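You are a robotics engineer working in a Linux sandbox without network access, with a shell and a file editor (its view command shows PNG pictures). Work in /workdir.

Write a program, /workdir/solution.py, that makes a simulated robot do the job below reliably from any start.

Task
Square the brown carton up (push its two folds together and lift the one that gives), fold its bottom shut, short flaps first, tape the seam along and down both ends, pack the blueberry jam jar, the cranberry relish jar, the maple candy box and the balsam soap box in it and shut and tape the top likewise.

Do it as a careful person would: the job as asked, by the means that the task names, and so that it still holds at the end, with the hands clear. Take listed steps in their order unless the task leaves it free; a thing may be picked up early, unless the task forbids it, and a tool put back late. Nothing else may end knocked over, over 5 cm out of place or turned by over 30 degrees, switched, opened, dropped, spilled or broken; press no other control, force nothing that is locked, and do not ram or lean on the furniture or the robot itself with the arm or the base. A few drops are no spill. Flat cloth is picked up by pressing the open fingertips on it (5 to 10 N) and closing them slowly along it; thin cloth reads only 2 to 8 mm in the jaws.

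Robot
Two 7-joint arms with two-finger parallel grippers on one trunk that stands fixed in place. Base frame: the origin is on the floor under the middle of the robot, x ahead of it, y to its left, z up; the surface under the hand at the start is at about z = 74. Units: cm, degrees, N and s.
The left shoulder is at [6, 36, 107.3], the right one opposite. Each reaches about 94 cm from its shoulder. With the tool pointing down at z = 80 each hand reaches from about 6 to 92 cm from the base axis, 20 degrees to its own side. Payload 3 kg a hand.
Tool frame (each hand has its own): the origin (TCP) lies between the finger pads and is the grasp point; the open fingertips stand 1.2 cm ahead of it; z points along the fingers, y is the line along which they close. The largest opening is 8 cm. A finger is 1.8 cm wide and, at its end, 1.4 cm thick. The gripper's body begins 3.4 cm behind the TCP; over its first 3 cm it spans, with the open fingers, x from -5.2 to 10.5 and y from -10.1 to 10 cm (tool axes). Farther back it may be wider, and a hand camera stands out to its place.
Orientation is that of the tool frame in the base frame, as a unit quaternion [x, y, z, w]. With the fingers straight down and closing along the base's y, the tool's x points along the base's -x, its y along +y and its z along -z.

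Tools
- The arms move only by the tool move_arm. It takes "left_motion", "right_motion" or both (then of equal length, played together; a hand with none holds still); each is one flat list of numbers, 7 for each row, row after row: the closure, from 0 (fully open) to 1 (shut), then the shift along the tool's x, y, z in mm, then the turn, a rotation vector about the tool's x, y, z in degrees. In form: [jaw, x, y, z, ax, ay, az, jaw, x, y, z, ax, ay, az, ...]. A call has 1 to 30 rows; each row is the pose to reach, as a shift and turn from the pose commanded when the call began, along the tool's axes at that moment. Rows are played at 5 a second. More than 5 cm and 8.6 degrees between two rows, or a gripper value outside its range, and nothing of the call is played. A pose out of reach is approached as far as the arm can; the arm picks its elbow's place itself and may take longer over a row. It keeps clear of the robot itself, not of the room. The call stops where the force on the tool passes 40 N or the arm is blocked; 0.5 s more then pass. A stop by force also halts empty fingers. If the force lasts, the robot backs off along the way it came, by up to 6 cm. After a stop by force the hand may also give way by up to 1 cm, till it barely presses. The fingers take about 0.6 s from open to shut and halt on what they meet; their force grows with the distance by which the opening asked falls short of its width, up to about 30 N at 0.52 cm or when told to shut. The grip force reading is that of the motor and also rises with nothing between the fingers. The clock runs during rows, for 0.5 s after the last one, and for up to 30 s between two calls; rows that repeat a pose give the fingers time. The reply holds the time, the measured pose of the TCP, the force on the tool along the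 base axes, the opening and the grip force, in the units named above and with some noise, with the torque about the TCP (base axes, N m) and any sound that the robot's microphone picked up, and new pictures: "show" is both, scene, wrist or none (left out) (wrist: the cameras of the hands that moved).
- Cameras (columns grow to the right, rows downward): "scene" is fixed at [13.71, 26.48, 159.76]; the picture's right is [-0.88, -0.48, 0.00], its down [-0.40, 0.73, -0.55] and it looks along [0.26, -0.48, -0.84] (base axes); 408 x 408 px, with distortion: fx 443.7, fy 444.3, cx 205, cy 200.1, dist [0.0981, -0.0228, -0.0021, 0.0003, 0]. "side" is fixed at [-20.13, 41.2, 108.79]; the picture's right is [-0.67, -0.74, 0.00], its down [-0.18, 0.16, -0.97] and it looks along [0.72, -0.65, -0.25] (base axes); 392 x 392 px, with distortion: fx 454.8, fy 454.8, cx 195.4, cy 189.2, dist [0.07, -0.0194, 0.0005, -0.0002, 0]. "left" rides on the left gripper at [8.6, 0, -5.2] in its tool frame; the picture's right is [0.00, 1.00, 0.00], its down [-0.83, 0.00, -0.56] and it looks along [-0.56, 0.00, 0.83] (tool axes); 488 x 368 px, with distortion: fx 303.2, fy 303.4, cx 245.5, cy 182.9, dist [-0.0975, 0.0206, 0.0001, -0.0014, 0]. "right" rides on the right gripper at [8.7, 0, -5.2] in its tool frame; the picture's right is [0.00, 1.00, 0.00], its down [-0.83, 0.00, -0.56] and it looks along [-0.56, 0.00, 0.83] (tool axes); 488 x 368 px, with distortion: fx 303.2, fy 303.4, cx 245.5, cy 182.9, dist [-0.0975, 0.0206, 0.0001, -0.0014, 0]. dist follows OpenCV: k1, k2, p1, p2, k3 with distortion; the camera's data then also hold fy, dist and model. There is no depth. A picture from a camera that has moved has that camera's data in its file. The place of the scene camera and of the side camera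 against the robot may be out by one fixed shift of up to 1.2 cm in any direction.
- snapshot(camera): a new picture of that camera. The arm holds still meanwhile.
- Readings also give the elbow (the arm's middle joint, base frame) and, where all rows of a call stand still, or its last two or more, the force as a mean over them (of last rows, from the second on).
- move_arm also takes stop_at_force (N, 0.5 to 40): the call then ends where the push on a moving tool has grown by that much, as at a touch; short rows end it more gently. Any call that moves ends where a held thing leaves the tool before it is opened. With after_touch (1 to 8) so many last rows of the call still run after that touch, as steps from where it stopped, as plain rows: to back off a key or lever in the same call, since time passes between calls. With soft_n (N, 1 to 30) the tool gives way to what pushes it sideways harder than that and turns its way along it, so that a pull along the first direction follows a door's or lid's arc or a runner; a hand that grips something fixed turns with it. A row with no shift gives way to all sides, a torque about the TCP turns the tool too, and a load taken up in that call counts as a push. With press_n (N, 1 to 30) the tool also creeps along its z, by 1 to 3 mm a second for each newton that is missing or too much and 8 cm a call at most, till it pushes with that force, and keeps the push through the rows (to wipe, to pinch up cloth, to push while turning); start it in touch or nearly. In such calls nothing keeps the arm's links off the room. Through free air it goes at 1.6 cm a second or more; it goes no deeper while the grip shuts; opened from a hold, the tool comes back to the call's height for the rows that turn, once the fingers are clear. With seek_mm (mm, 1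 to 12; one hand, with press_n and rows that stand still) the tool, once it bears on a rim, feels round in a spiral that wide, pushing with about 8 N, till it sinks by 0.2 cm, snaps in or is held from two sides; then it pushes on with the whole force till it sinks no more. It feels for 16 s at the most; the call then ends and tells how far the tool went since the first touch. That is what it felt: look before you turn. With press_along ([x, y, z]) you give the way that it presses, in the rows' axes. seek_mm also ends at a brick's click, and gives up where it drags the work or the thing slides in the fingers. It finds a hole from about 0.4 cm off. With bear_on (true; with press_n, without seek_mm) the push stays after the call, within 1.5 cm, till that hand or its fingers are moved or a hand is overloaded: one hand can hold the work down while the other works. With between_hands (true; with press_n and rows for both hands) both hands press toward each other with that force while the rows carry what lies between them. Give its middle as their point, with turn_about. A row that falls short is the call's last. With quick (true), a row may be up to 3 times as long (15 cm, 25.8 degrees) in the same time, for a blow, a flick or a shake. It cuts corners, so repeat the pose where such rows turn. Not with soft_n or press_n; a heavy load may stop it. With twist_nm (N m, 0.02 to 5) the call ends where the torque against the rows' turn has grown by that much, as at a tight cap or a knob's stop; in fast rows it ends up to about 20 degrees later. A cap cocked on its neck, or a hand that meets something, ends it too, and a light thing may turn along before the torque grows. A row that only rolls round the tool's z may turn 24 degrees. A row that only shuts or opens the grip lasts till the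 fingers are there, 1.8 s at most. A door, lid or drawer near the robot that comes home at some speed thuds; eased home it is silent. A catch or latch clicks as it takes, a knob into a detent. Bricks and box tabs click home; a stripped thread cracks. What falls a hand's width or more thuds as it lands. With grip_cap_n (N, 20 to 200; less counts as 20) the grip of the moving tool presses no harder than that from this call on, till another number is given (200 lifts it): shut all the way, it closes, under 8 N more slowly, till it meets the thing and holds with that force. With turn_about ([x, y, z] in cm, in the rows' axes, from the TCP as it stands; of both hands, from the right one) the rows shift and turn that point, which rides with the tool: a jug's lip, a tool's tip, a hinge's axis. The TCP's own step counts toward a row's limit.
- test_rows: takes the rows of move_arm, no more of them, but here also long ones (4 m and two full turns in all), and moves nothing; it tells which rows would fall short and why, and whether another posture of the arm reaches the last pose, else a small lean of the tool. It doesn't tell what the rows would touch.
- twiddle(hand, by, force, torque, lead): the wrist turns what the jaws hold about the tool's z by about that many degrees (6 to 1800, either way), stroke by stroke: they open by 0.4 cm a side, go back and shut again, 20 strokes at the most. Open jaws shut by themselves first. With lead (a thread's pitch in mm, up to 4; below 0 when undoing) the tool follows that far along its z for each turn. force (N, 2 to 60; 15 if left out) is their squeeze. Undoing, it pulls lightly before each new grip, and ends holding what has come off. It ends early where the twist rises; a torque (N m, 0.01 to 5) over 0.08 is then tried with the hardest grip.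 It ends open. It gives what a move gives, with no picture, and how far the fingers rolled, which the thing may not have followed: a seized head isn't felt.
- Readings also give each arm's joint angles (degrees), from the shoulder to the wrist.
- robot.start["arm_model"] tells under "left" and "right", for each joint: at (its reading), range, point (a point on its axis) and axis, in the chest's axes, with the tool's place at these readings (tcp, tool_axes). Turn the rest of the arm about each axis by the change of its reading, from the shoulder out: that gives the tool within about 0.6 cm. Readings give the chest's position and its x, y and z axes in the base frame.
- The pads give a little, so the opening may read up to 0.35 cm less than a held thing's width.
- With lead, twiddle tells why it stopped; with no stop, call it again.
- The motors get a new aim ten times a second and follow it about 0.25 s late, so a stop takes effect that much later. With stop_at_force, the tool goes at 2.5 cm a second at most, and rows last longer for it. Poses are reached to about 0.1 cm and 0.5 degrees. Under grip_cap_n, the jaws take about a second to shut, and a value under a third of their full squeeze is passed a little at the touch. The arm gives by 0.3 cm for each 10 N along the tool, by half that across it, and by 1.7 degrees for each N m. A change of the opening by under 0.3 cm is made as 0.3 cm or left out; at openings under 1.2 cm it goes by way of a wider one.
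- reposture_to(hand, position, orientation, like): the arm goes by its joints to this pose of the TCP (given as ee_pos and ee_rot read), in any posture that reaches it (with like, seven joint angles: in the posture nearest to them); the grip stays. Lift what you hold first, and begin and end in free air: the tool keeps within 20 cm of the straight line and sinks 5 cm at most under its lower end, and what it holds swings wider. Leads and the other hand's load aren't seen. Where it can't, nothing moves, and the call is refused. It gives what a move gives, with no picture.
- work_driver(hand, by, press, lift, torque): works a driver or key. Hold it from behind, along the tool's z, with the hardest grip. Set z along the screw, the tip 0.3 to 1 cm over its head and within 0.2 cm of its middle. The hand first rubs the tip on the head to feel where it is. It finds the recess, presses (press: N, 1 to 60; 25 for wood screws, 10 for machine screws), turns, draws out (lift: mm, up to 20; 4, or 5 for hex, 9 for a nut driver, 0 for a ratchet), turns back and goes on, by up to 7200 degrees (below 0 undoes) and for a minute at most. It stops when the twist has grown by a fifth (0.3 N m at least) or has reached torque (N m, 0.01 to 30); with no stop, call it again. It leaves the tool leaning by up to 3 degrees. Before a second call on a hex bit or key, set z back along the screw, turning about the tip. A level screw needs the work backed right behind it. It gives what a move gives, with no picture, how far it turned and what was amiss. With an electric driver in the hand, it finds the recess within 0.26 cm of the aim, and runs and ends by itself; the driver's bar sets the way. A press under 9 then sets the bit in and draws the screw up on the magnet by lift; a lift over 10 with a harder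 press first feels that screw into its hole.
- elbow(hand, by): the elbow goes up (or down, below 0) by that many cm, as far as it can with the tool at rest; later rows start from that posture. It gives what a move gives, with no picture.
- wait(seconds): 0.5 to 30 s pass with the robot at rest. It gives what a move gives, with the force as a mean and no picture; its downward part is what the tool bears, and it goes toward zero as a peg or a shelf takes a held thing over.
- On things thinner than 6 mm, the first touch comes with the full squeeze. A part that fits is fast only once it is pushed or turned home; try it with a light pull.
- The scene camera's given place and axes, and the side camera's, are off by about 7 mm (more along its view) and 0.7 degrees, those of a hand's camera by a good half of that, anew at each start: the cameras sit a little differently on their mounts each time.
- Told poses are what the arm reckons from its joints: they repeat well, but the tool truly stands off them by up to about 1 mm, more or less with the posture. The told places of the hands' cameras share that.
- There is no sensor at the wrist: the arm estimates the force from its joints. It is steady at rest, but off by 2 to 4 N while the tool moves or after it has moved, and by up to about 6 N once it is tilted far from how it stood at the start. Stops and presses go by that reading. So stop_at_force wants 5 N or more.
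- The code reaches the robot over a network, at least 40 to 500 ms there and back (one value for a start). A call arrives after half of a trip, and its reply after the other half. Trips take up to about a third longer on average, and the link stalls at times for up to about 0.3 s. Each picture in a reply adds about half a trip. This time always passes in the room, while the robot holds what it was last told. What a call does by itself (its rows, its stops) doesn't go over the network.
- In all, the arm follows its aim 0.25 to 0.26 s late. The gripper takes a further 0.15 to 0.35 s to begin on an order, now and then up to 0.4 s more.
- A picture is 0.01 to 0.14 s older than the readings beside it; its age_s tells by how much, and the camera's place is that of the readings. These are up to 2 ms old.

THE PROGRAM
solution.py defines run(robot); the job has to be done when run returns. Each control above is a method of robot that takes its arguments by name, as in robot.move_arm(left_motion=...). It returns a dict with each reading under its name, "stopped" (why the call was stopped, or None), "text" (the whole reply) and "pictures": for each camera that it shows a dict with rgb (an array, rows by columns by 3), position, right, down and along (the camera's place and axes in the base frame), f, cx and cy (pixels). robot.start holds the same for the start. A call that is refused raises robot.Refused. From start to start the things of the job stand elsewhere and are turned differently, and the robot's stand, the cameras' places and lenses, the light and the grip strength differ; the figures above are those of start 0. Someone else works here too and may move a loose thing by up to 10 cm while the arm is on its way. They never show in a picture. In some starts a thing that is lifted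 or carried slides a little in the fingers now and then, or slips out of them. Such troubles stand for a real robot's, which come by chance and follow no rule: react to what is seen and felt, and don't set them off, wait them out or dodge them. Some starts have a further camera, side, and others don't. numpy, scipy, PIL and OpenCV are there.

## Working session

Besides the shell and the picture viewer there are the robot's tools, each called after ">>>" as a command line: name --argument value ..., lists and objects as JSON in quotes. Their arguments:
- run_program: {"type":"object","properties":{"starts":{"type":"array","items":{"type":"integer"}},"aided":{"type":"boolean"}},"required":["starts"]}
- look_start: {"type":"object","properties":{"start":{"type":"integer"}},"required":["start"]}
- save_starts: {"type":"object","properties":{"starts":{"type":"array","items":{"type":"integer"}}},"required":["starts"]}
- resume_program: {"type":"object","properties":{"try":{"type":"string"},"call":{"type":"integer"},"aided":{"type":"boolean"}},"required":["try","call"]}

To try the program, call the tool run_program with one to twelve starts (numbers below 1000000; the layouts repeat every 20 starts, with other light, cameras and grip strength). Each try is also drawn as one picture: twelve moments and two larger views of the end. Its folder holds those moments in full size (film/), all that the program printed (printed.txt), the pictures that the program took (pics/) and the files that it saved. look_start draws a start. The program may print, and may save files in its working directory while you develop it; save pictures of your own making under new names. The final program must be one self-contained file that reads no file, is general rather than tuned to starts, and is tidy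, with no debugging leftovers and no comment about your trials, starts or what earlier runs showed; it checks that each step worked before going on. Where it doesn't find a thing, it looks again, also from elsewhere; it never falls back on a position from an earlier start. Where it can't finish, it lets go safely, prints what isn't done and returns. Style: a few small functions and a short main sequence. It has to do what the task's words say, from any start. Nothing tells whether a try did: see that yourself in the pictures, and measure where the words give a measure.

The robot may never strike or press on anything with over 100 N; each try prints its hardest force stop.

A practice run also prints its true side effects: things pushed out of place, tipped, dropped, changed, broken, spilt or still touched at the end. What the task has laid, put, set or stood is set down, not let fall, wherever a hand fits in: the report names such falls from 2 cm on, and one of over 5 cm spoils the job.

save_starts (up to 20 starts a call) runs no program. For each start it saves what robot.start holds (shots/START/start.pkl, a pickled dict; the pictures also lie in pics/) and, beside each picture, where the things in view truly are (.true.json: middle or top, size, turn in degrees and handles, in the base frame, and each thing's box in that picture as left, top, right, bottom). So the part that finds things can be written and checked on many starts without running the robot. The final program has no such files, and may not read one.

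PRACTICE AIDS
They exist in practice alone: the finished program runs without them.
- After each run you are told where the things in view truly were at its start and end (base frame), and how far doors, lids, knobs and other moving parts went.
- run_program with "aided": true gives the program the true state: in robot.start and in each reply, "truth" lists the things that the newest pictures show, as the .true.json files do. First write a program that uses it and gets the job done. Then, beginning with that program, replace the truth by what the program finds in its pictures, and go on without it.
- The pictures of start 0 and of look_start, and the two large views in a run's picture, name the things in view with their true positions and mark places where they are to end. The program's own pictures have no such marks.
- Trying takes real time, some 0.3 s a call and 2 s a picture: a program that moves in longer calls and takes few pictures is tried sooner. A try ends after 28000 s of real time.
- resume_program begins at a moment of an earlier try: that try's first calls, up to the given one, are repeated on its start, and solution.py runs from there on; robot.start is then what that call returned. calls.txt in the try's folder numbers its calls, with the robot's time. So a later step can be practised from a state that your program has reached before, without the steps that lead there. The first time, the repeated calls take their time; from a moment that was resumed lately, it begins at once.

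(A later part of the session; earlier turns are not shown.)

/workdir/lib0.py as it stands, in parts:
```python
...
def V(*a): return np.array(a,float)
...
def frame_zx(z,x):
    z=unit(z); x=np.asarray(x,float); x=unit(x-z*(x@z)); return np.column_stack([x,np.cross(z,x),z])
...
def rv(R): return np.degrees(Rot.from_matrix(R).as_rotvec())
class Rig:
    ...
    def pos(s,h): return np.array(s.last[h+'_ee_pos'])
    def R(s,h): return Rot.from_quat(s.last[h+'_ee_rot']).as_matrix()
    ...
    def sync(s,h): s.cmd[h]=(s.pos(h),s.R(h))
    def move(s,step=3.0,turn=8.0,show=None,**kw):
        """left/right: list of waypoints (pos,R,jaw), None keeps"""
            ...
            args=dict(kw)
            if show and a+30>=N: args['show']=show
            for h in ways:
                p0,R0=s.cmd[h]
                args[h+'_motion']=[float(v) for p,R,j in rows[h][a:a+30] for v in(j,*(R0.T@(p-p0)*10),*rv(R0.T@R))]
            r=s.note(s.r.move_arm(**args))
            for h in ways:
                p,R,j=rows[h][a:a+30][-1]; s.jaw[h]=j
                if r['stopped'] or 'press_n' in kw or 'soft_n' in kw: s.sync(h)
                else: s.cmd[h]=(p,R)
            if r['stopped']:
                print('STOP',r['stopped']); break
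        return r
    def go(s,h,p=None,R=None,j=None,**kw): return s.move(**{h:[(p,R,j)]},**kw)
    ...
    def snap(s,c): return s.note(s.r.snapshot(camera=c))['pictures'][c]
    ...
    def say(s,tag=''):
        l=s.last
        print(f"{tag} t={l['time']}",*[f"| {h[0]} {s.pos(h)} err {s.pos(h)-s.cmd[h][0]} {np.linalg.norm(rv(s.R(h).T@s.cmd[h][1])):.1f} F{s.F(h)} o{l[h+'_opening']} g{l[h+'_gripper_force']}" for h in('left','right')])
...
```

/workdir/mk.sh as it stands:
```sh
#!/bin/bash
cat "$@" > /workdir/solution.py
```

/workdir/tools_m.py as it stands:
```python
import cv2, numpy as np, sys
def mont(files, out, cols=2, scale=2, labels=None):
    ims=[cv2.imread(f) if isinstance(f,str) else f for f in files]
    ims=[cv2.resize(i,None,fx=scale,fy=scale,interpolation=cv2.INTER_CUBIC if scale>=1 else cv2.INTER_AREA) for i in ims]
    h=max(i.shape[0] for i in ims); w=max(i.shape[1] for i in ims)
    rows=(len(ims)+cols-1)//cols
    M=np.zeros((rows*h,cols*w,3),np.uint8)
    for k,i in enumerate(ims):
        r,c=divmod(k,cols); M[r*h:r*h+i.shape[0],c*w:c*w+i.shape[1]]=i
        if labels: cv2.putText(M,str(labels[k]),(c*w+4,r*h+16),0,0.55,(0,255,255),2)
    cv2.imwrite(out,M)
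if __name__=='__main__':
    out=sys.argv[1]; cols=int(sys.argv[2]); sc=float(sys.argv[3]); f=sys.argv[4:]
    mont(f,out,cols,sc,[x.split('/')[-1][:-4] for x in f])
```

>>> run_program --starts '[18]' --aided true

```text
start 18: the program ran to its end; ended at 38 s after 12 calls; force stops 0; side effects: none; picture: runs/003_start18/film.png
truly, at the start (base frame, cm): brown carton middle [43.0, -14.0, 74.2], turned -90.0 degrees; blueberry jam jar middle [47.3, 7.7, 76.8], turned 122.0 degrees; brown carton inside top [38.0, -14.0, 81.8], turned -90.0 degrees; cranberry relish jar middle [54.3, 16.1, 76.8], turned 85.0 degrees; maple candy box middle [31.4, 5.7, 75.5], turned -172.0 degrees; balsam soap box middle [31.8, 14.7, 75.5], turned 115.0 degrees; carton leaflet middle [77.0, -21.5, 87.3], turned -90.0 degrees; brown carton back top flap middle [52.4, -29.0, 75.1], turned to 0.0 degrees (shut 90.0, open 0.0); brown carton back wall middle [43.0, -29.0, 75.1], turned to 178.0 degrees (shut 90.0, open 0.0); brown carton right wall middle [43.0, -32.5, 74.4], turned to 2.0 degrees (shut 90.0, open 0.0); red tape gun middle [44.5, -54.5, 76.9], turned 10.0 degrees; brown carton front top flap middle [52.4, -14.0, 74.2], turned to 0.0 degrees (shut 90.0, open 0.0); brown carton left top flap middle [52.0, -10.5, 74.8], turned to 0.0 degrees (shut 90.0, open 0.0); brown carton back bottom flap middle [33.6, -29.0, 75.1], turned to 0.0 degrees (shut 90.0, open 0.0); brown carton right bottom flap middle [34.0, -32.5, 74.4], turned to -0.0 degrees (shut 90.0, open 0.0); brown carton left wall middle [43.0, -10.5, 74.8], turned to 2.0 degrees (shut 90.0, open 0.0)
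truly, at the end (base frame, cm): brown carton middle [43.0, -14.0, 74.2], turned -90.0 degrees; blueberry jam jar middle [47.3, 7.7, 76.8], turned 122.0 degrees; brown carton inside top [38.0, -14.0, 81.8], turned -90.0 degrees; cranberry relish jar middle [54.3, 16.1, 76.8], turned 85.0 degrees; maple candy box middle [31.4, 5.7, 75.5], turned -172.0 degrees; balsam soap box middle [31.8, 14.7, 75.5], turned 115.0 degrees; brown carton left top flap middle [52.0, -10.5, 74.8], turned to 0.0 degrees (shut 90.0, open 0.0); brown carton front top flap middle [52.4, -14.0, 74.2], turned to 0.0 degrees (shut 90.0, open 0.0); brown carton left wall middle [43.0, -10.5, 74.8], turned to 2.0 degrees (shut 90.0, open 0.0); brown carton back top flap middle [52.4, -29.0, 75.1], turned to 0.0 degrees (shut 90.0, open 0.0); brown carton left bottom flap middle [34.0, -10.5, 74.8], turned to 0.0 degrees (shut 90.0, open 0.0); brown carton front bottom flap middle [33.6, -14.0, 74.2], turned to 0.0 degrees (shut 90.0, open 0.0); carton leaflet middle [77.0, -21.5, 87.3], turned -90.0 degrees; brown carton back wall middle [43.0, -29.0, 75.1], turned to 178.0 degrees (shut 90.0, open 0.0); brown carton right wall middle [43.0, -32.5, 74.4], turned to 2.0 degrees (shut 90.0, open 0.0); brown carton back bottom flap middle [33.6, -29.0, 75.1], turned to 0.0 degrees (shut 90.0, open 0.0)
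truly, parts that move: brown carton back top flap turns from 90 (shut) to 0 (open) degrees: 0 at the start, 0 to 0 on the way, 0 at the end; brown carton back wall turns from 90 (shut) to 0 (open) degrees: 178 at the start, 178 to 178 on the way, 178 at the end; brown carton right wall turns from 90 (shut) to 0 (open) degrees: 2 at the start, 2 to 2 on the way, 2 at the end; brown carton front top flap turns from 90 (shut) to 0 (open) degrees: 0 at the start, 0 to 0 on the way, 0 at the end; brown carton left top flap turns from 90 (shut) to 0 (open) degrees: 0 at the start, 0 to 0 on the way, 0 at the end; brown carton back bottom flap turns from 90 (shut) to 0 (open) degrees: 0 at the start, 0 to 0 on the way, 0 at the end; brown carton right bottom flap turns from 90 (shut) to 0 (open) degrees: -0 at the start, -0 to -0 on the way, -0 at the end; brown carton left wall turns from 90 (shut) to 0 (open) degrees: 2 at the start, 2 to 2 on the way, 2 at the end
6 -54.52  97.81] err [ 0.06 -0.02 -0.01] 0.3 F[ 1.4 -0.3  0.8] o8.0 g0.1
 t=18.6 | l [ 52.7   21.84 102.94] err [-0.03  0.01  0.  ] 0.0 F[ 0.1  0.  -0.3] o8.0 g0.0 | r [ 53.59 -65.63  84.32] err [-0.56  1.65  1.85] 8.8 F[ 1.4 -1.2 -0.6] o8.0 g0.2
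 t=21.1 | l [ 52.7   21.8  102.95] err [-0.03 -0.03  0.01] 0.1 F[-0.3 -0.4  0.4] o8.0 g0.1 | r [ 40.12 -67.78  83.14] err [-0.38  0.12  1.17] 8.6 F[ 1.5 -0.3 -0.4] o8.0 g0.2
 t=25.0 | l [ 52.68  21.85 102.95] err [-0.05  0.02  0.01] 0.0 F[-0.2  0.5  0.2] o8.0 g0.0 | r [ 46.03 -52.13  98.02] err [-2.77  2.37  0.2 ] 8.7 F[ 0.8 -0.3 -1. ] o8.0 g0.0
 t=33.7 | l [ 52.7   21.83 102.94] err [-0.03  0.    0.  ] 0.0 F[-0.4  0.  -0.7] o8.0 g0.1 | r [ 48.94 -19.49  93.48] err [-5.99  2.41 -2.67] 8.9 F[ 3.7 -0.3  2. ] o8.0 g0.1
 t=35.4 | l [ 52.7   21.84 102.94] err [-0.03  0.01  0.  ] 0.2 F[ 0.  -0.4 -0.2] o8.0 g0.1 | r [ 56.61 -28.36  89.47] err [-4.8   2.64 -1.4 ] 9.0 F[3.8 1.8 2.8] o8.0 g0.1
 t=37.8 | l [ 52.72  21.87 102.96] err [-0.01  0.04  0.02] 0.1 F[-1.   0.2 -0.4] o8.0 g0.1 | r [54.64 -8.46 87.52] err [-6.77  2.54 -3.35] 8.8 F[ 2.8 -0.4  1.8] o8.0 g0.1
time: 37.8
left_ee_pos: [52.72, 21.87, 102.96]
left_ee_rot: [0.002, 1.0, 0.002, 0.001]
left_contact_force: [-1.0, 0.2, -0.4]
left_wrist_torque: [-0.11, -0.17, 0.45]
left_opening: 8.0
left_gripper_force: 0.1
left_joint angles: [10.1, -7.4, 6.7, 133.5, 0.8, 53.8, 16.1]
left_elbow: [9.79, 34.3, 139.7]
right_ee_pos: [54.64, -8.46, 87.52]
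right_ee_rot: [0.714, 0.07, 0.697, 0.001]
right_contact_force: [2.8, -0.4, 1.8]
right_wrist_torque: [-0.34, 0.3, -0.02]
right_opening: 8.0
right_gripper_force: 0.1
right_joint angles: [-49.2, 87.1, 63.1, 144.8, 161.5, 92.0, -78.0]
right_elbow: [32.3, -55.21, 105.19]
right joints allow a turn about the tool's z of: [200.0, -130.0]
chest position: [-0.01, 0.01, 107.29]
chest axes: [[1.0, 0.0002, 0.0], [-0.0002, 1.0, 0.0], [0.0, 0.0, 1.0]]
dict_keys(['stopped', 'text', 'time', 'left_ee_pos', 'left_ee_rot', 'left_contact_force', 'left_wrist_torque', 'left_opening', 'left_gripper_force', 'left_joint angles', 'left_elbow', 'right_ee_pos', 'right_ee_rot', 'right_contact_force', 'right_wrist_torque', 'right_opening', 'right_gripper_force', 'right_joint angles', 'right_elbow', "right joints allow a turn about the tool's z of", 'chest position', 'chest axes', 'truth', 'pictures'])
{'name': 'red tape gun', 'centre': [44.5, -54.5, 76.9], 'size': [30.7, 12.5, 5.8], 'yaw': 10.0, 'tilt': 0, 'foot_top_z': [74.0, 79.8], 'handles': [[35.6, -57.8, 76.9]]}
```

```bash
cd /workdir; ls runs/003_start18 runs/003_start18/pics; cat runs/003_start18/calls.txt | cut -c1-200; python3 tools_m.py tmp/a.png 3 1.4 $(ls runs/003_start18/pics/*right.png | sed -n 2,10p); python3 tools_m.py tmp/b.png 3 1.4 $(ls runs/003_start18/pics/*right.png | sed -n 11,13p)
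```

```text
runs/003_start18:
calls.txt
film
film.png
pics
printed.txt
solution.py

runs/003_start18/pics:
000_left.json
000_left.png
000_right.json
000_right.png
000_scene.json
000_scene.png
000_side.json
000_side.png
001_right.json
001_right.png
002_right.json
002_right.png
003_right.json
003_right.png
005_right.json
005_right.png
006_right.json
006_right.png
008_right.json
008_right.png
009_right.json
009_right.png
011_right.json
011_right.png
012_right.json
012_right.png
014_right.json
014_right.png
016_right.json
016_right.png
017_right.json
017_right.png
1 1.9 s move_arm
2 3.9 s move_arm
3 5.8 s move_arm
4 8.9 s move_arm
5 11.0 s move_arm
6 14.8 s move_arm
7 18.6 s move_arm
8 21.1 s move_arm
9 25.0 s move_arm
10 33.7 s move_arm
11 35.4 s move_arm
12 37.8 s move_arm
```

View /workdir/tmp/a.png

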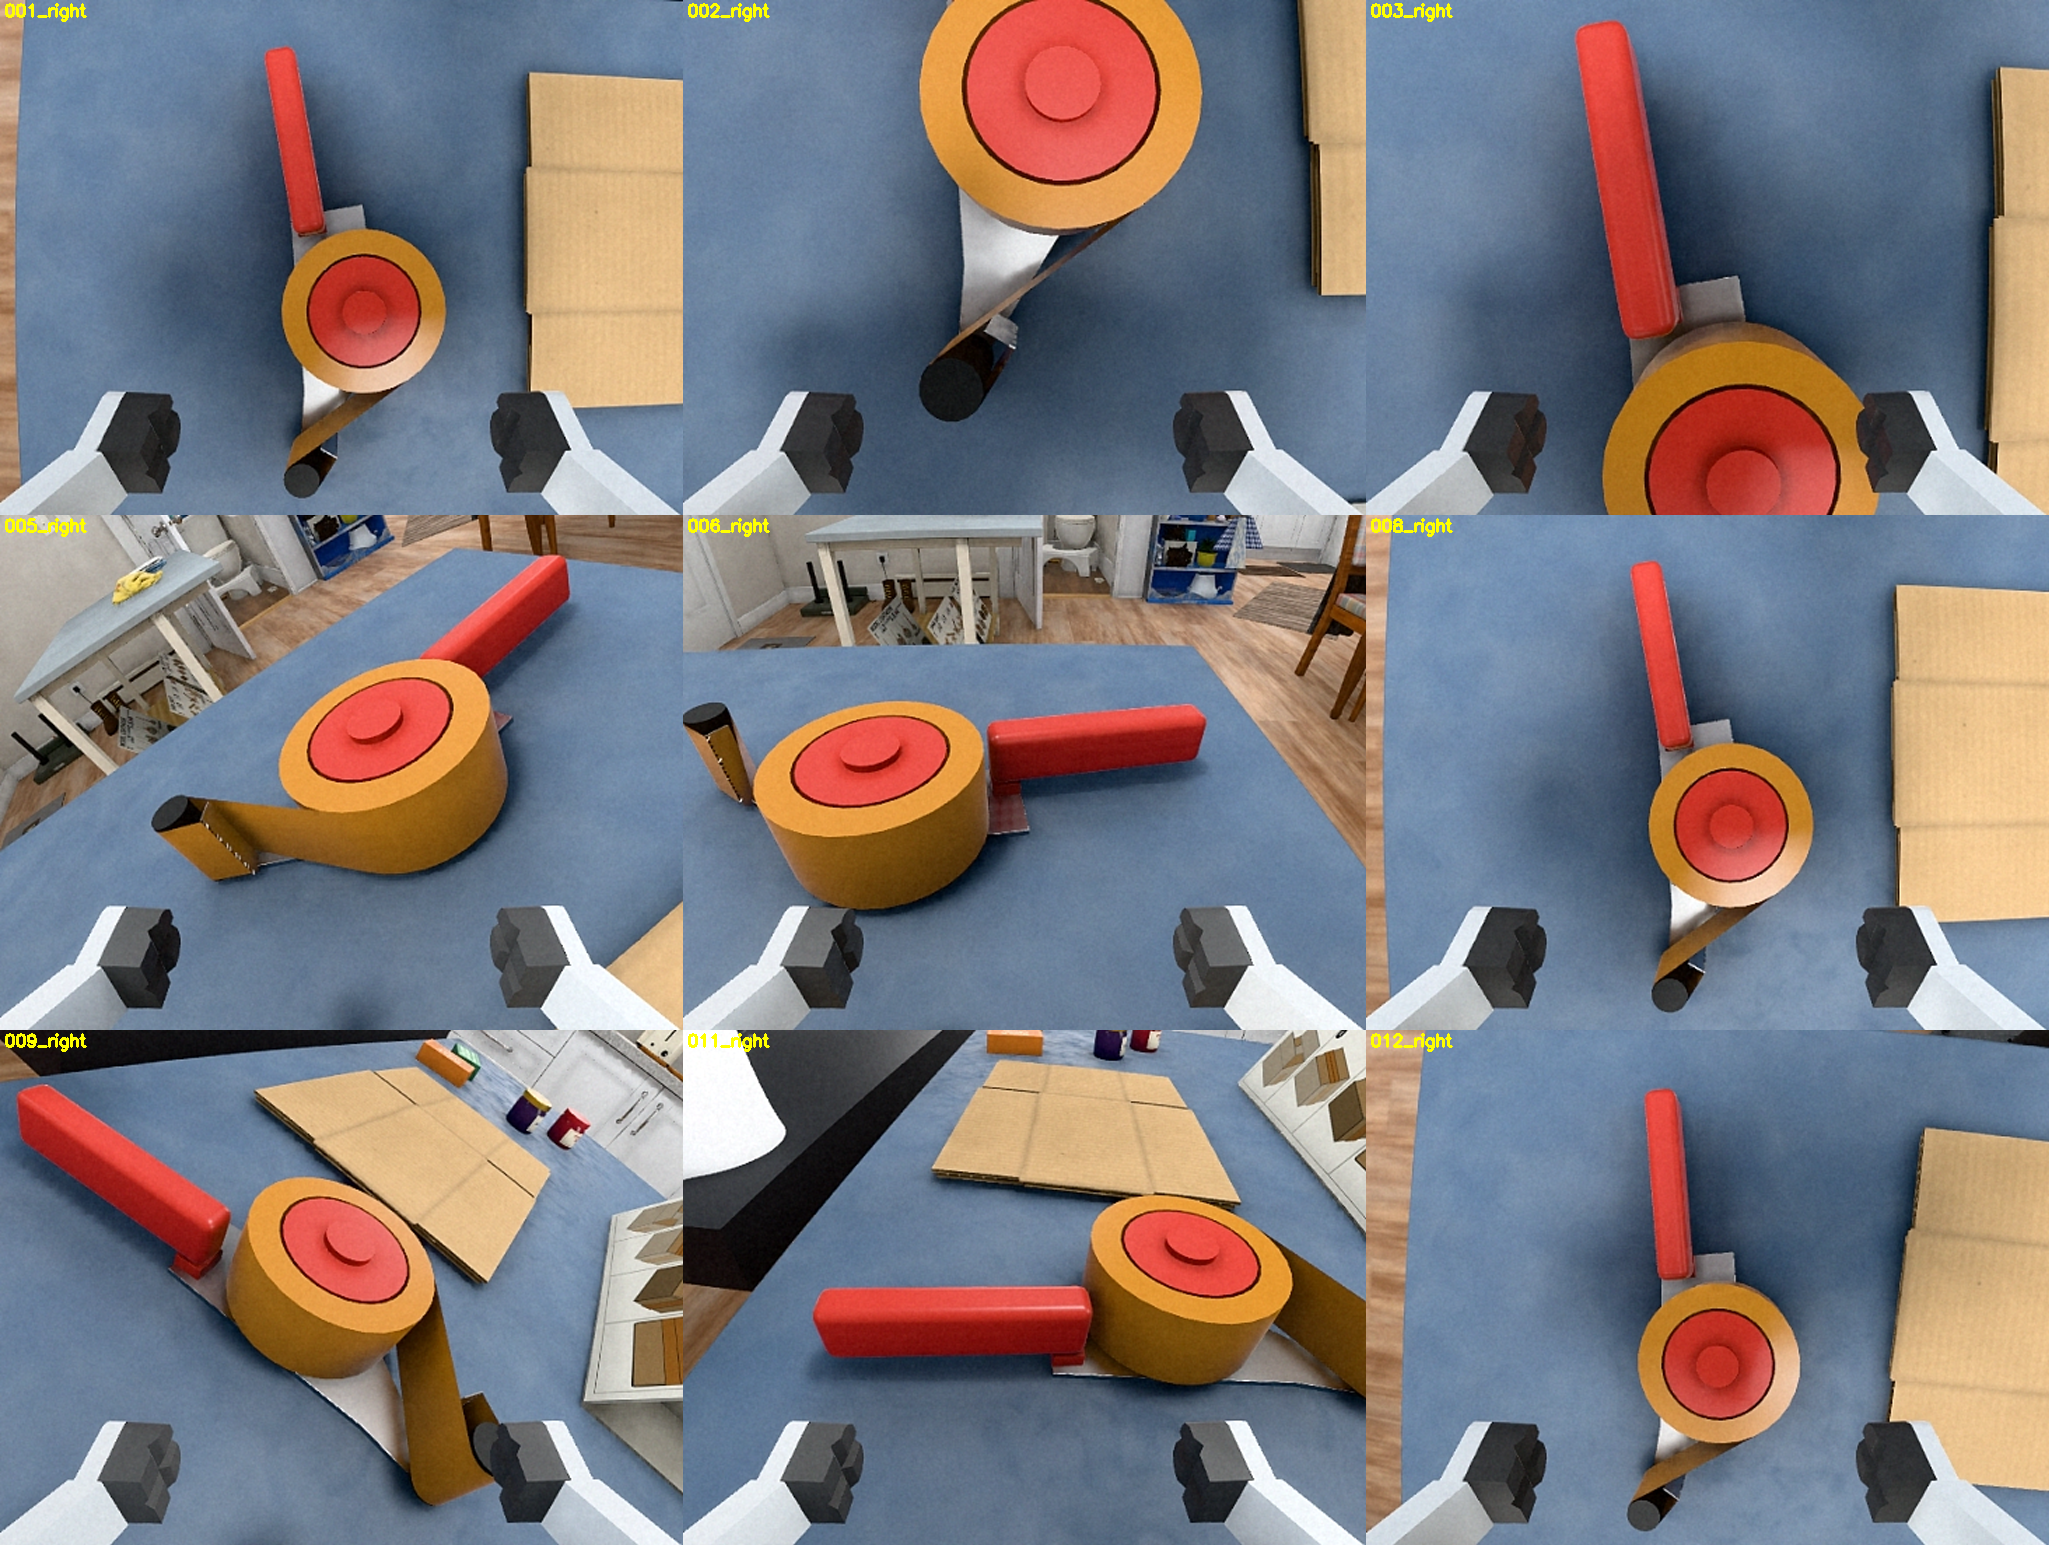

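View /workdir/tmp/b.png

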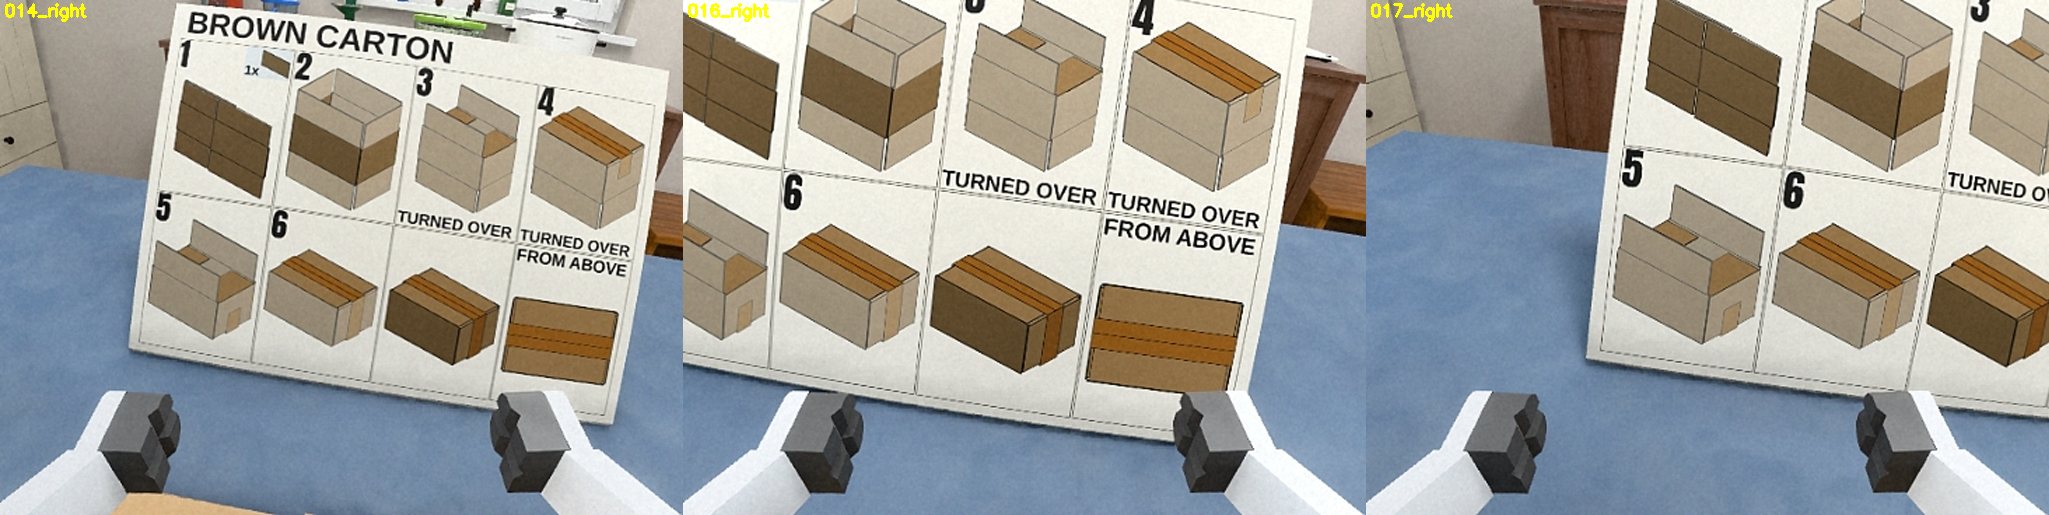

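```bash
cd /workdir; cut -c1-400 runs/003_start18/printed.txt | sed -n 2,14p | cut -c1-12,90-; python3 -c "
import cv2
from tools_m import mont
d='runs/003_start18/pics/'
a=cv2.imread(d+'002_right.png')[160:310,140:290]
b=cv2.imread(d+'005_right.png')[150:300,80:230]
c=cv2.imread(d+'006_right.png')[100:250,0:150]
e=cv2.imread(d+'009_right.png')[210:360,240:390]
mont([a,b,c,e],'tmp/a.png',4,3.3)
"
```

```text
 t=1.9 | l [ | r [ 48.84 -54.51  97.87] err [ 0.04 -0.01  0.05] 0.2 F[ 2.8  0.3 -0.8] o8.0 g0.0
 t=3.9 | l [ | r [ 58.88 -54.44  85.81] err [ 0.08  0.06 -0.01] 0.3 F[ 2.1  2.2 -0.4] o8.0 g0.0
 t=5.8 | l [ | r [ 43.82 -54.45  85.84] err [0.02 0.05 0.02] 0.3 F[ 0.9  1.5 -1.1] o8.0 g0.0
 t=8.9 | l [ | r [ 54.2  -41.7   82.49] err [0.05 0.02 0.02] 0.2 F[ 3.1 -0.2  2. ] o8.0 g0.1
 t=11.0 | l 1 | r [ 40.6  -41.1   81.95] err [ 0.1   0.   -0.02] 0.5 F[5.4 1.  3.2] o8.0 g0.0
 t=14.8 | l 1 | r [ 48.86 -54.52  97.81] err [ 0.06 -0.02 -0.01] 0.3 F[ 1.4 -0.3  0.8] o8.0 g0.1
 t=18.6 | l 0 | r [ 53.59 -65.63  84.32] err [-0.56  1.65  1.85] 8.8 F[ 1.4 -1.2 -0.6] o8.0 g0.2
 t=21.1 | l 1 | r [ 40.12 -67.78  83.14] err [-0.38  0.12  1.17] 8.6 F[ 1.5 -0.3 -0.4] o8.0 g0.2
 t=25.0 | l 0 | r [ 46.03 -52.13  98.02] err [-2.77  2.37  0.2 ] 8.7 F[ 0.8 -0.3 -1. ] o8.0 g0.0
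 t=33.7 | l 1 | r [ 48.94 -19.49  93.48] err [-5.99  2.41 -2.67] 8.9 F[ 3.7 -0.3  2. ] o8.0 g0.1
 t=35.4 | l 1 | r [ 56.61 -28.36  89.47] err [-4.8   2.64 -1.4 ] 9.0 F[3.8 1.8 2.8] o8.0 g0.1
 t=37.8 | l 1 | r [54.64 -8.46 87.52] err [-6.77  2.54 -3.35] 8.8 F[ 2.8 -0.4  1.8] o8.0 g0.1
time: 37.8
```

View /workdir/tmp/a.png

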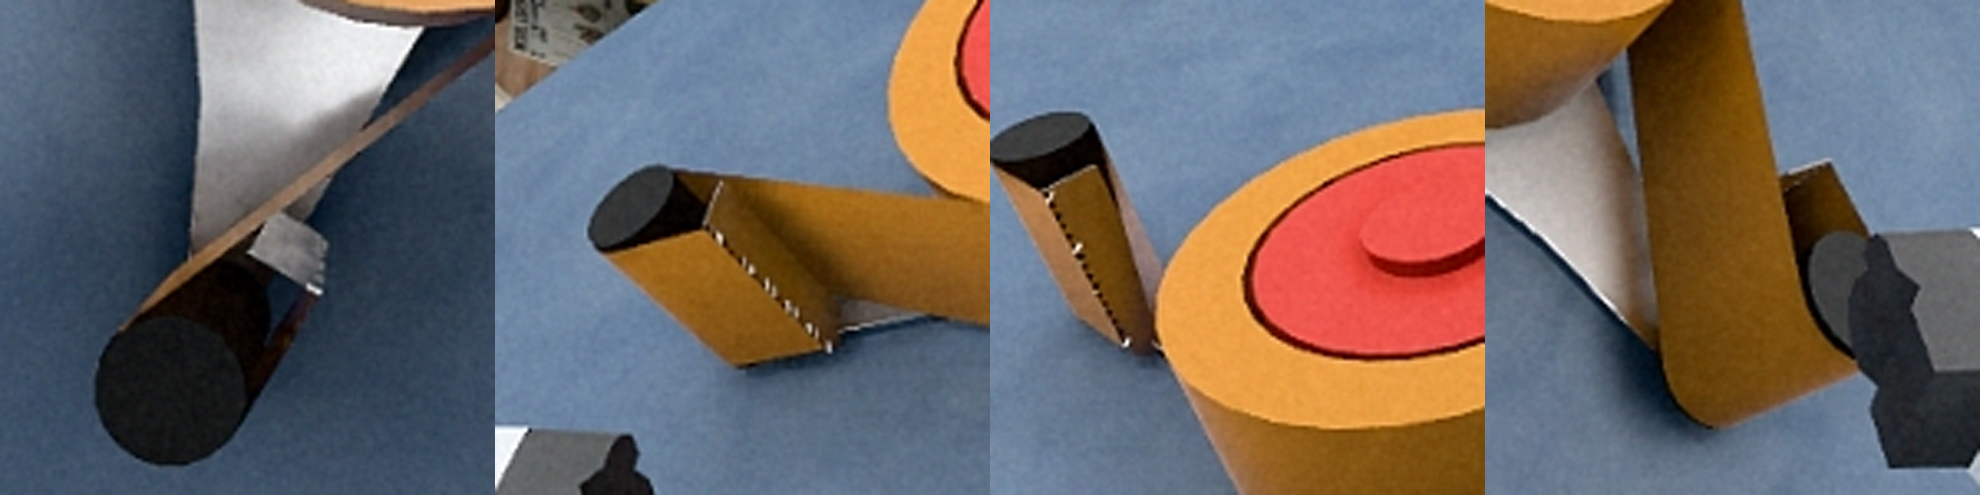

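```bash
cd /workdir; cat > tools_c.py <<'E'
import cv2, json, numpy as np
from tools_m import mont
def load(f):
    f=f.replace('.png','')
    c=json.load(open(f+'.json')); c={k:(np.array(v) if isinstance(v,list) else v) for k,v in c.items()}
    c['rgb']=cv2.imread(f+'.png')[:,:,::-1].copy(); return c
def project(c,P):
    P=np.asarray(P,float); d=P-c['position']; z=d@c['along']; x=d@c['right']/z; y=d@c['down']/z
    k1,k2,p1,p2,k3=c['dist']; r2=x*x+y*y; s=1+r2*(k1+r2*(k2+r2*k3))
    return np.stack([c['f']*(x*s+2*p1*x*y+p2*(r2+2*x*x))+c['cx'],c['fy']*(y*s+p1*(r2+2*y*y)+2*p2*x*y)+c['cy']],-1)
def ray(c,uv):
    K=np.array([[c['f'],0,c['cx']],[0,c['fy'],c['cy']],[0,0,1]])
    n=cv2.undistortPoints(np.asarray(uv,float).reshape(-1,1,2),K,np.array(c['dist'],float)).reshape(-1,2)
    return n[:,:1]*c['right']+n[:,1:]*c['down']+c['along']
def onz(c,uv,z):
    d=ray(c,uv); return c['position']+d*((z-c['position'][2])/d[:,2:])
def rect(c,o,ex,ey,xr,yr,ppc=30,grid=1):
    xs=np.arange(xr[0],xr[1],1/ppc); ys=np.arange(yr[1],yr[0],-1/ppc)
    P=np.array(o)+xs[None,:,None]*np.array(ex)+ys[:,None,None]*np.array(ey)
    uv=project(c,P).astype(np.float32)
    im=cv2.remap(c['rgb'][:,:,::-1],uv[...,0],uv[...,1],cv2.INTER_CUBIC).copy()
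    if grid:
        ov=im.copy()
        for x in np.arange(np.ceil(xr[0]),xr[1],grid):
            u=int((x-xr[0])*ppc); cv2.line(ov,(u,0),(u,im.shape[0]),(255,255,255),1); cv2.putText(im,f'{x:g}',(u+1,10),0,0.35,(0,255,255),1)
        for y in np.arange(np.ceil(yr[0]),yr[1],grid):
            v=int((yr[1]-y)*ppc); cv2.line(ov,(0,v),(im.shape[1],v),(255,255,255),1); cv2.putText(im,f'{y:g}',(0,v-1),0,0.35,(0,255,255),1)
        im=cv2.addWeighted(im,0.75,ov,0.25,0)
    return im
E
python3 -c "
from tools_c import *
d='runs/003_start18/pics/'
a=np.radians(10); ex=np.array([np.cos(a),np.sin(a),0]); ey=np.array([-np.sin(a),np.cos(a),0])
mont([rect(load(d+'001_right'),[44.5,-54.5,79.4],ex,ey,(-17,17),(-7,7),50),rect(load(d+'002_right'),[44.5,-54.5,79.4],ex,ey,(-17,17),(-7,7),50),rect(load(d+'003_right'),[44.5,-54.5,78.5],ex,ey,(-17,17),(-7,7),50)],'tmp/a.png',1,0.8)
"
```

```text
(no output)
```

View /workdir/tmp/a.png

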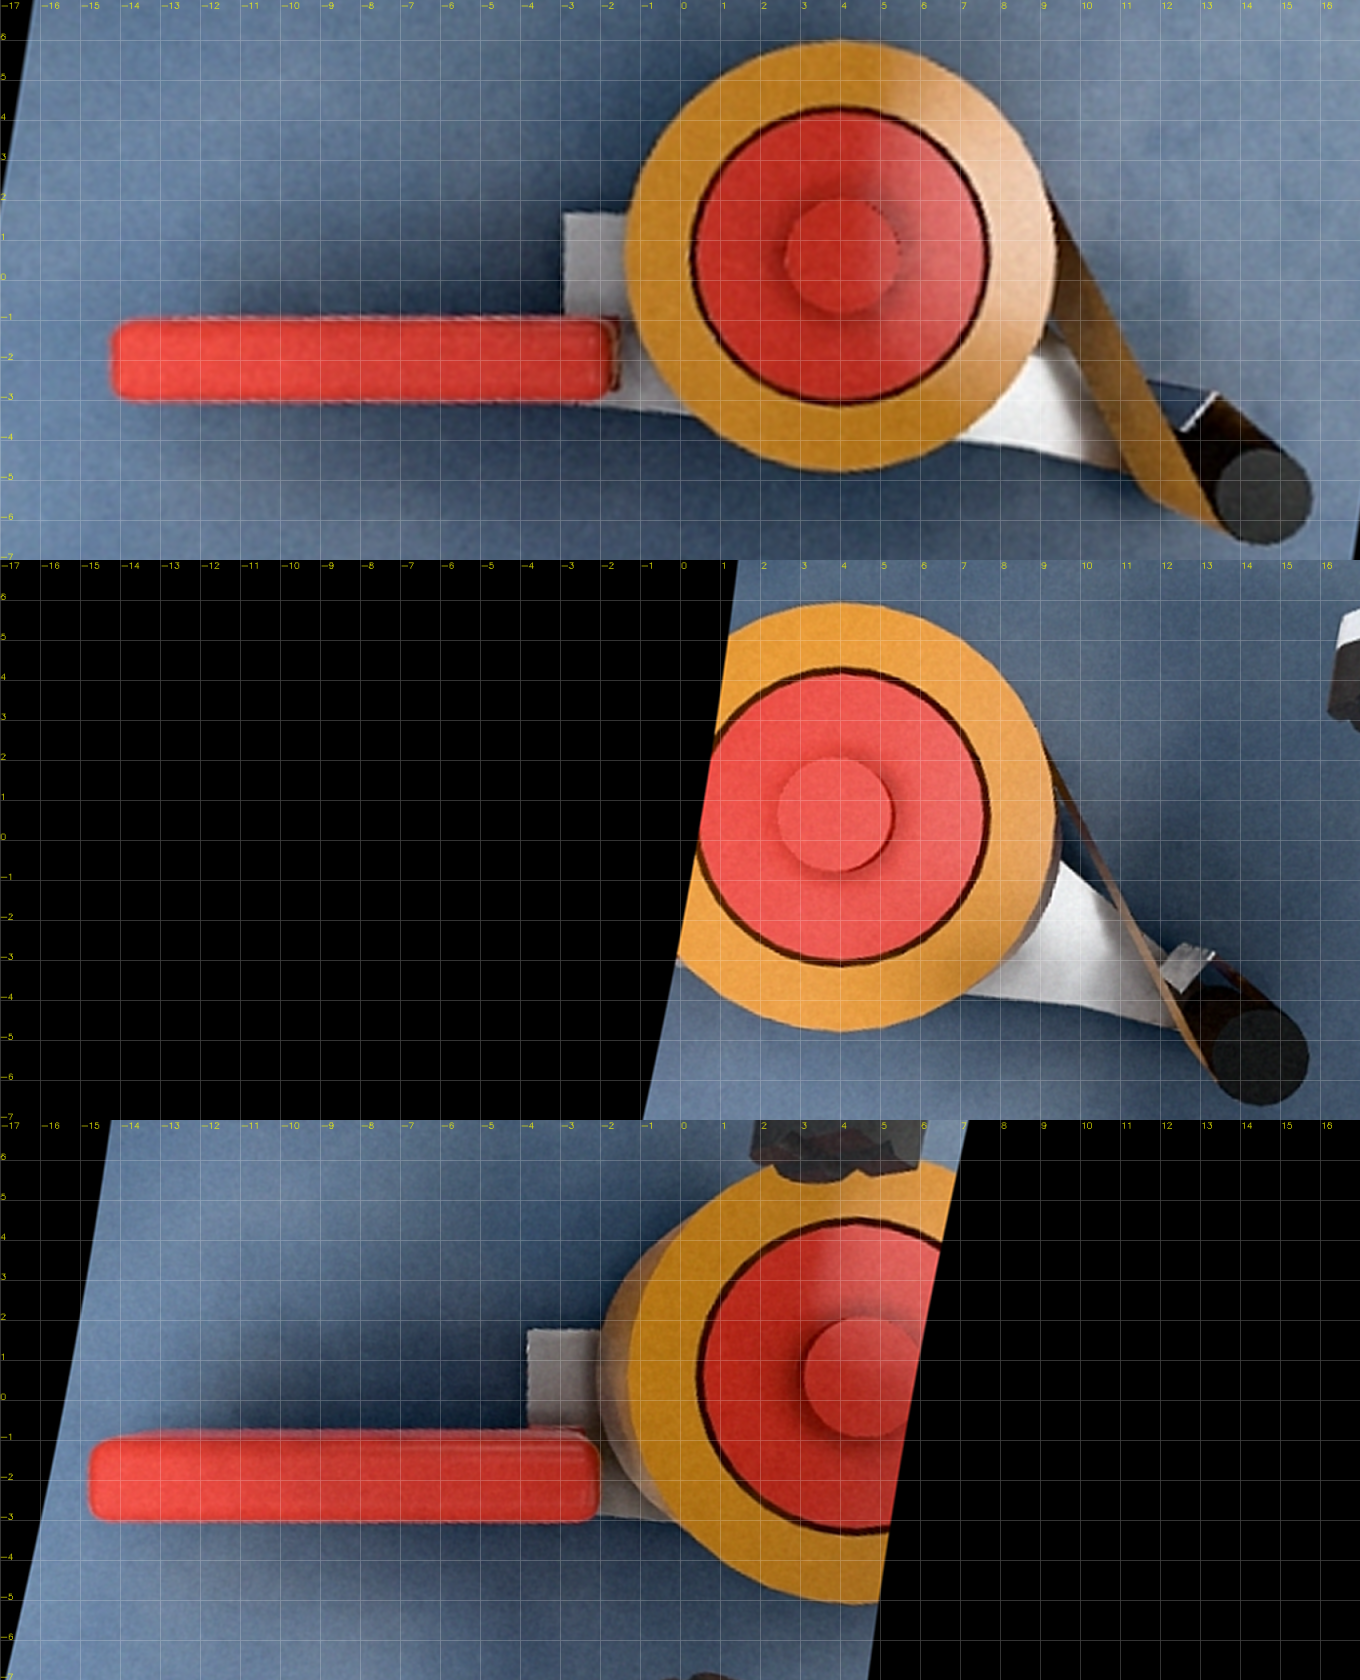

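```bash
cd /workdir
python3 - <<'E'
import re
s=open('/workdir/lib0.py').read()
s=s.replace("""                if r['stopped'] or 'press_n' in kw or 'soft_n' in kw: s.sync(h)
                else: s.cmd[h]=(p,R)
""","""                s.cmd[h]=(p,R)
                if r['stopped'] or 'press_n' in kw or 'soft_n' in kw: s.sync(h)
                elif s.extra(r): print('TEXT',s.extra(r)); s.sync(h) if (np.linalg.norm(s.pos(h)-p)>0.7 or np.linalg.norm(rv(s.R(h).T@R))>3) else None
""")
s=s.replace("print('STOP',r['stopped']); break","print('STOP',r['stopped'],s.extra(r)); break")
s+='''    def extra(s,r): return [l for l in r['text'].split('\\n') if not l.startswith(('time','left_','right_','chest','left joints','right joints','pictures'))]
    def tr(s,tag='',cams=('scene',)):
        s.truth={}
        for c in cams: s.snap(c)
        o=[]
        for n,t in s.truth.items():
            n=n.replace('brown carton','').strip()
            if 'now' in t: o.append(''.join(w[:2] for w in n.replace(' flap','').split())+f"={t['now']:.0f}")
        t=s.truth.get('brown carton'); i=s.truth.get('brown carton inside')
        print(tag,' '.join(sorted(o)),t and (t['centre'],t['yaw'],t['tilt']),i and (i['top'],i['yaw']))
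'''
open('/workdir/lib0.py','w').write(s)
E
cat > e2.py <<'E'
def run(robot):
    g=Rig(robot); t=g.truth['brown carton']; a=np.radians(t['yaw']); u=V(np.cos(a),np.sin(a),0); tt=np.cross(Z,u); C=V(*t['centre'][:2],74)
    RL=frame_zx(-Z,-u); RR=frame_zx(-Z,-u)
    h=1.2+0.15
    pl=C-u*(11+0.9); pr=C+u*(26+0.9)
    g.move(left=[(pl-u+Z*14,RL,0.15)],right=[(pr+u+Z*14,RR,0.15)],step=4.5); g.say()
    g.move(left=[(pl-u+Z*h,)],right=[(pr+u+Z*h,)],step=2,show='both'); g.say(); g.tr(cams=('side',))
    for d in(0.6,0.3,0.0,-0.2):
        g.move(left=[(pl-u*d+Z*h,)]*3,right=[(pr+u*d+Z*h,)]*3,step=0.2); g.say(d); 
    g.tr(cams=('scene','side'))
    for th in(5,10,15,20,30,40,50):
        b=np.radians(th)
        g.move(left=[(pl+u*0.2+Z*h,)]*3,right=[(C+u*(11+15*np.cos(b)+0.9-0.2)+Z*(h+15*np.sin(b)),)]*3,step=0.5); g.say(th); g.tr(th,cams=('side',))
    g.move(right=[(g.cmd['right'][0]+u*3+Z*2,)],step=0.5); g.say(); g.tr(cams=('scene','side'))
    robot.wait(seconds=10); g.tr(cams=('scene','side'))
E
./mk.sh lib0.py e2.py
```

```text
(no output)
```

>>> run_program --starts '[14]' --aided true

```text
start 14: the program ran to its end; ended at 46 s after 29 calls; force stops 1, the hardest at 40 N; side effects: none; picture: runs/004_start14/film.png
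truly, at the start (base frame, cm): brown carton middle [47.6, -17.6, 74.2], turned -94.0 degrees; blueberry jam jar middle [63.4, 6.1, 76.8], turned 159.0 degrees; brown carton inside top [42.7, -17.3, 81.8], turned -94.0 degrees; cranberry relish jar middle [64.2, 14.7, 76.8], turned -90.0 degrees; maple candy box middle [42.0, 3.3, 75.5], turned -137.0 degrees; balsam soap box middle [44.9, 17.2, 75.5], turned -153.0 degrees; brown carton back wall middle [46.5, -32.6, 75.1], turned to 178.0 degrees (shut 90.0, open 0.0); brown carton back bottom flap middle [37.1, -31.9, 75.1], turned to 0.0 degrees (shut 90.0, open 0.0); brown carton right wall middle [46.2, -36.1, 74.4], turned to 2.0 degrees (shut 90.0, open 0.0); brown carton back top flap middle [55.8, -33.3, 75.1], turned to 0.0 degrees (shut 90.0, open 0.0); brown carton right bottom flap middle [37.2, -35.4, 74.4], turned to -0.0 degrees (shut 90.0, open 0.0); brown carton left wall middle [47.9, -14.1, 74.8], turned to 2.0 degrees (shut 90.0, open 0.0); brown carton front bottom flap middle [38.3, -16.9, 74.2], turned to 0.0 degrees (shut 90.0, open 0.0); brown carton left bottom flap middle [38.9, -13.4, 74.8], turned to 0.0 degrees (shut 90.0, open 0.0); brown carton right top flap middle [55.2, -36.8, 74.4], turned to -0.0 degrees (shut 90.0, open 0.0); brown carton front top flap middle [57.0, -18.3, 74.2], turned to 0.0 degrees (shut 90.0, open 0.0)
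truly, at the end (base frame, cm): brown carton middle [47.6, -17.7, 74.2], turned -94.0 degrees; blueberry jam jar middle [63.4, 6.1, 76.8], turned 159.0 degrees; brown carton inside top [42.7, -17.3, 81.8], turned -94.0 degrees; cranberry relish jar middle [64.2, 14.7, 76.8], turned -90.0 degrees; maple candy box middle [42.0, 3.3, 75.5], turned -137.0 degrees; balsam soap box middle [44.9, 17.2, 75.5], turned -153.0 degrees; brown carton left wall middle [47.9, -14.2, 74.8], turned to 2.0 degrees (shut 90.0, open 0.0); brown carton left bottom flap middle [38.9, -13.6, 74.9], turned to -1.0 degrees (shut 90.0, open 0.0); brown carton left top flap middle [56.9, -14.8, 74.9], turned to -1.0 degrees (shut 90.0, open 0.0); brown carton front bottom flap middle [38.3, -17.0, 74.2], turned to 0.7 degrees (shut 90.0, open 0.0); brown carton front top flap middle [57.0, -18.3, 74.2], turned to 0.7 degrees (shut 90.0, open 0.0); brown carton right wall middle [46.4, -36.2, 74.4], turned to 2.0 degrees (shut 90.0, open 0.0); brown carton back wall middle [46.6, -32.6, 75.1], turned to 178.0 degrees (shut 90.0, open 0.0); brown carton right bottom flap middle [37.4, -35.5, 74.4], turned to -0.0 degrees (shut 90.0, open 0.0); brown carton right top flap middle [55.4, -36.8, 74.4], turned to -0.0 degrees (shut 90.0, open 0.0); brown carton back bottom flap middle [37.3, -32.0, 75.1], turned to 0.3 degrees (shut 90.0, open 0.0)
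truly, parts that move: brown carton back wall turns from 90 (shut) to 0 (open) degrees: 178 at the start, 178 to 178 on the way, 178 at the end; brown carton back bottom flap turns from 90 (shut) to 0 (open) degrees: 0 at the start, 0 to 0.3 on the way, 0.3 at the end; brown carton right wall turns from 90 (shut) to 0 (open) degrees: 2 at the start, 2 to 2 on the way, 2 at the end; brown carton back top flap turns from 90 (shut) to 0 (open) degrees: 0 at the start, 0 to 0.3 on the way, 0.3 at the end; brown carton right bottom flap turns from 90 (shut) to 0 (open) degrees: -0 at the start, -0 to -0 on the way, -0 at the end; brown carton left wall turns from 90 (shut) to 0 (open) degrees: 2 at the start, 2 to 2 on the way, 2 at the end; brown carton front bottom flap turns from 90 (shut) to 0 (open) degrees: 0 at the start, 0 to 0.7 on the way, 0.7 at the end; brown carton left bottom flap turns from 90 (shut) to 0 (open) degrees: 0 at the start, -1 to 0 on the way, -1 at the end
 t=19.8 | l [48.5  -5.62 75.33] err [ 0.08  0.31 -0.02] 0.3 F[-1.2  6.5  2.1] o6.71 g0.6 | r [ 45.67 -44.04  79.23] err [-0.1  -0.31 -0.  ] 0.4 F[  0.2 -10.7  -1.3] o6.82 g0.4
15 bawa=178 frbo=0 frto=0 lebo=0 leto=0 lewa=2 ribo=-0 rito=-0 riwa=2 ([47.6, -17.4, 75.3], -94.0, 6) ([42.7, -16.3, 82.9], -94.0)
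20 t=22.0 | l [48.53 -5.49 75.3 ] err [ 0.11  0.44 -0.05] 0.5 F[-0.8 10.2  2.2] o6.71 g0.5 | r [ 45.76 -43.75  80.57] err [-0.04 -0.42  0.09] 0.4 F[  0.3 -15.1  -0.8] o6.82 g0.0
20 bawa=178 frbo=0 frto=0 lebo=0 leto=0 lewa=2 ribo=-0 rito=-0 riwa=2 ([47.7, -17.3, 75.7], -94.0, 8) ([42.8, -15.9, 83.3], -94.0)
30 t=24.8 | l [48.62 -5.18 75.31] err [ 0.2   0.75 -0.04] 0.7 F[-0.7 18.4  4.1] o6.71 g0.8 | r [ 45.87 -42.99  83.01] err [-0.01 -0.76  0.16] 0.5 F[ -1.6 -24.4   2.8] o6.82 g0.3
30 bato=0 bawa=178 frbo=0 frto=0 lebo=0 leto=0 lewa=2 ribo=-0 rito=-0 riwa=2 ([47.7, -16.8, 76.4], -94.0, 12) ([42.9, -14.9, 83.9], -94.0)
STOP stopped in row 8 (right hand): the force on the tool passed its limit at 40 N (the readings are from after the stop); the commanded pose is now the measured one ['stops so far: 1, the hardest at 40 N', 'stopped in row 8 (right hand): the force on the tool passed its limit at 40 N (the readings are from after the stop); the commanded pose is now the measured one']
40 t=27.4 | l [48.69 -4.79 75.3 ] err [0. 0. 0.] 0.0 F[-2.7 -3.   3.1] o6.67 g0.1 | r [ 46.02 -41.86  85.4 ] err [0. 0. 0.] 0.0 F[-0.9 -1.4 -1. ] o6.8 g0.1
40 bato=0 bawa=178 frbo=1 frto=1 lebo=-1 leto=-1 lewa=2 ribo=-0 rito=-0 riwa=2 ([47.8, -16.6, 74.2], -94.0, 0) ([42.9, -16.3, 81.8], -94.0)
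TEXT ['stops so far: 1, the hardest at 40 N']
TEXT ['stops so far: 1, the hardest at 40 N']
50 t=30.4 | l [48.44 -5.82 75.33] err [ 0.02  0.11 -0.02] 0.2 F[-1.3 -1.1  1.3] o6.71 g0.2 | r [ 46.15 -38.92  86.86] err [ 0.04 -0.03  0.02] 0.2 F[ 0.7 -1.9 -2.2] o6.8 g0.1
50 babo=0 bawa=178 frbo=1 frto=1 lebo=-1 leto=-1 lewa=2 ribo=-0 rito=-0 riwa=2 ([47.6, -17.7, 74.2], -94.0, 0) ([42.7, -17.3, 81.8], -94.0)
TEXT ['stops so far: 1, the hardest at 40 N']
 t=33.2 | l [48.45 -5.81 75.33] err [ 0.03  0.12 -0.02] 0.2 F[-1.2 -1.3  1.4] o6.71 g0.1 | r [ 45.96 -41.89  88.88] err [ 0.06 -0.01  0.04] 0.3 F[-0.5 -0.9 -1.3] o6.8 g0.1
 babo=0 bawa=178 frbo=1 frto=1 lebo=-1 leto=-1 lewa=2 ribo=-0 rito=-0 riwa=2 ([47.6, -17.7, 74.2], -94.0, 0) ([42.7, -17.3, 81.8], -94.0)
 babo=0 bawa=178 frbo=1 frto=1 lebo=-1 leto=-1 lewa=2 ribo=-0 rito=-0 riwa=2 ([47.6, -17.7, 74.2], -94.0, 0) ([42.7, -17.3, 81.8], -94.0)
```

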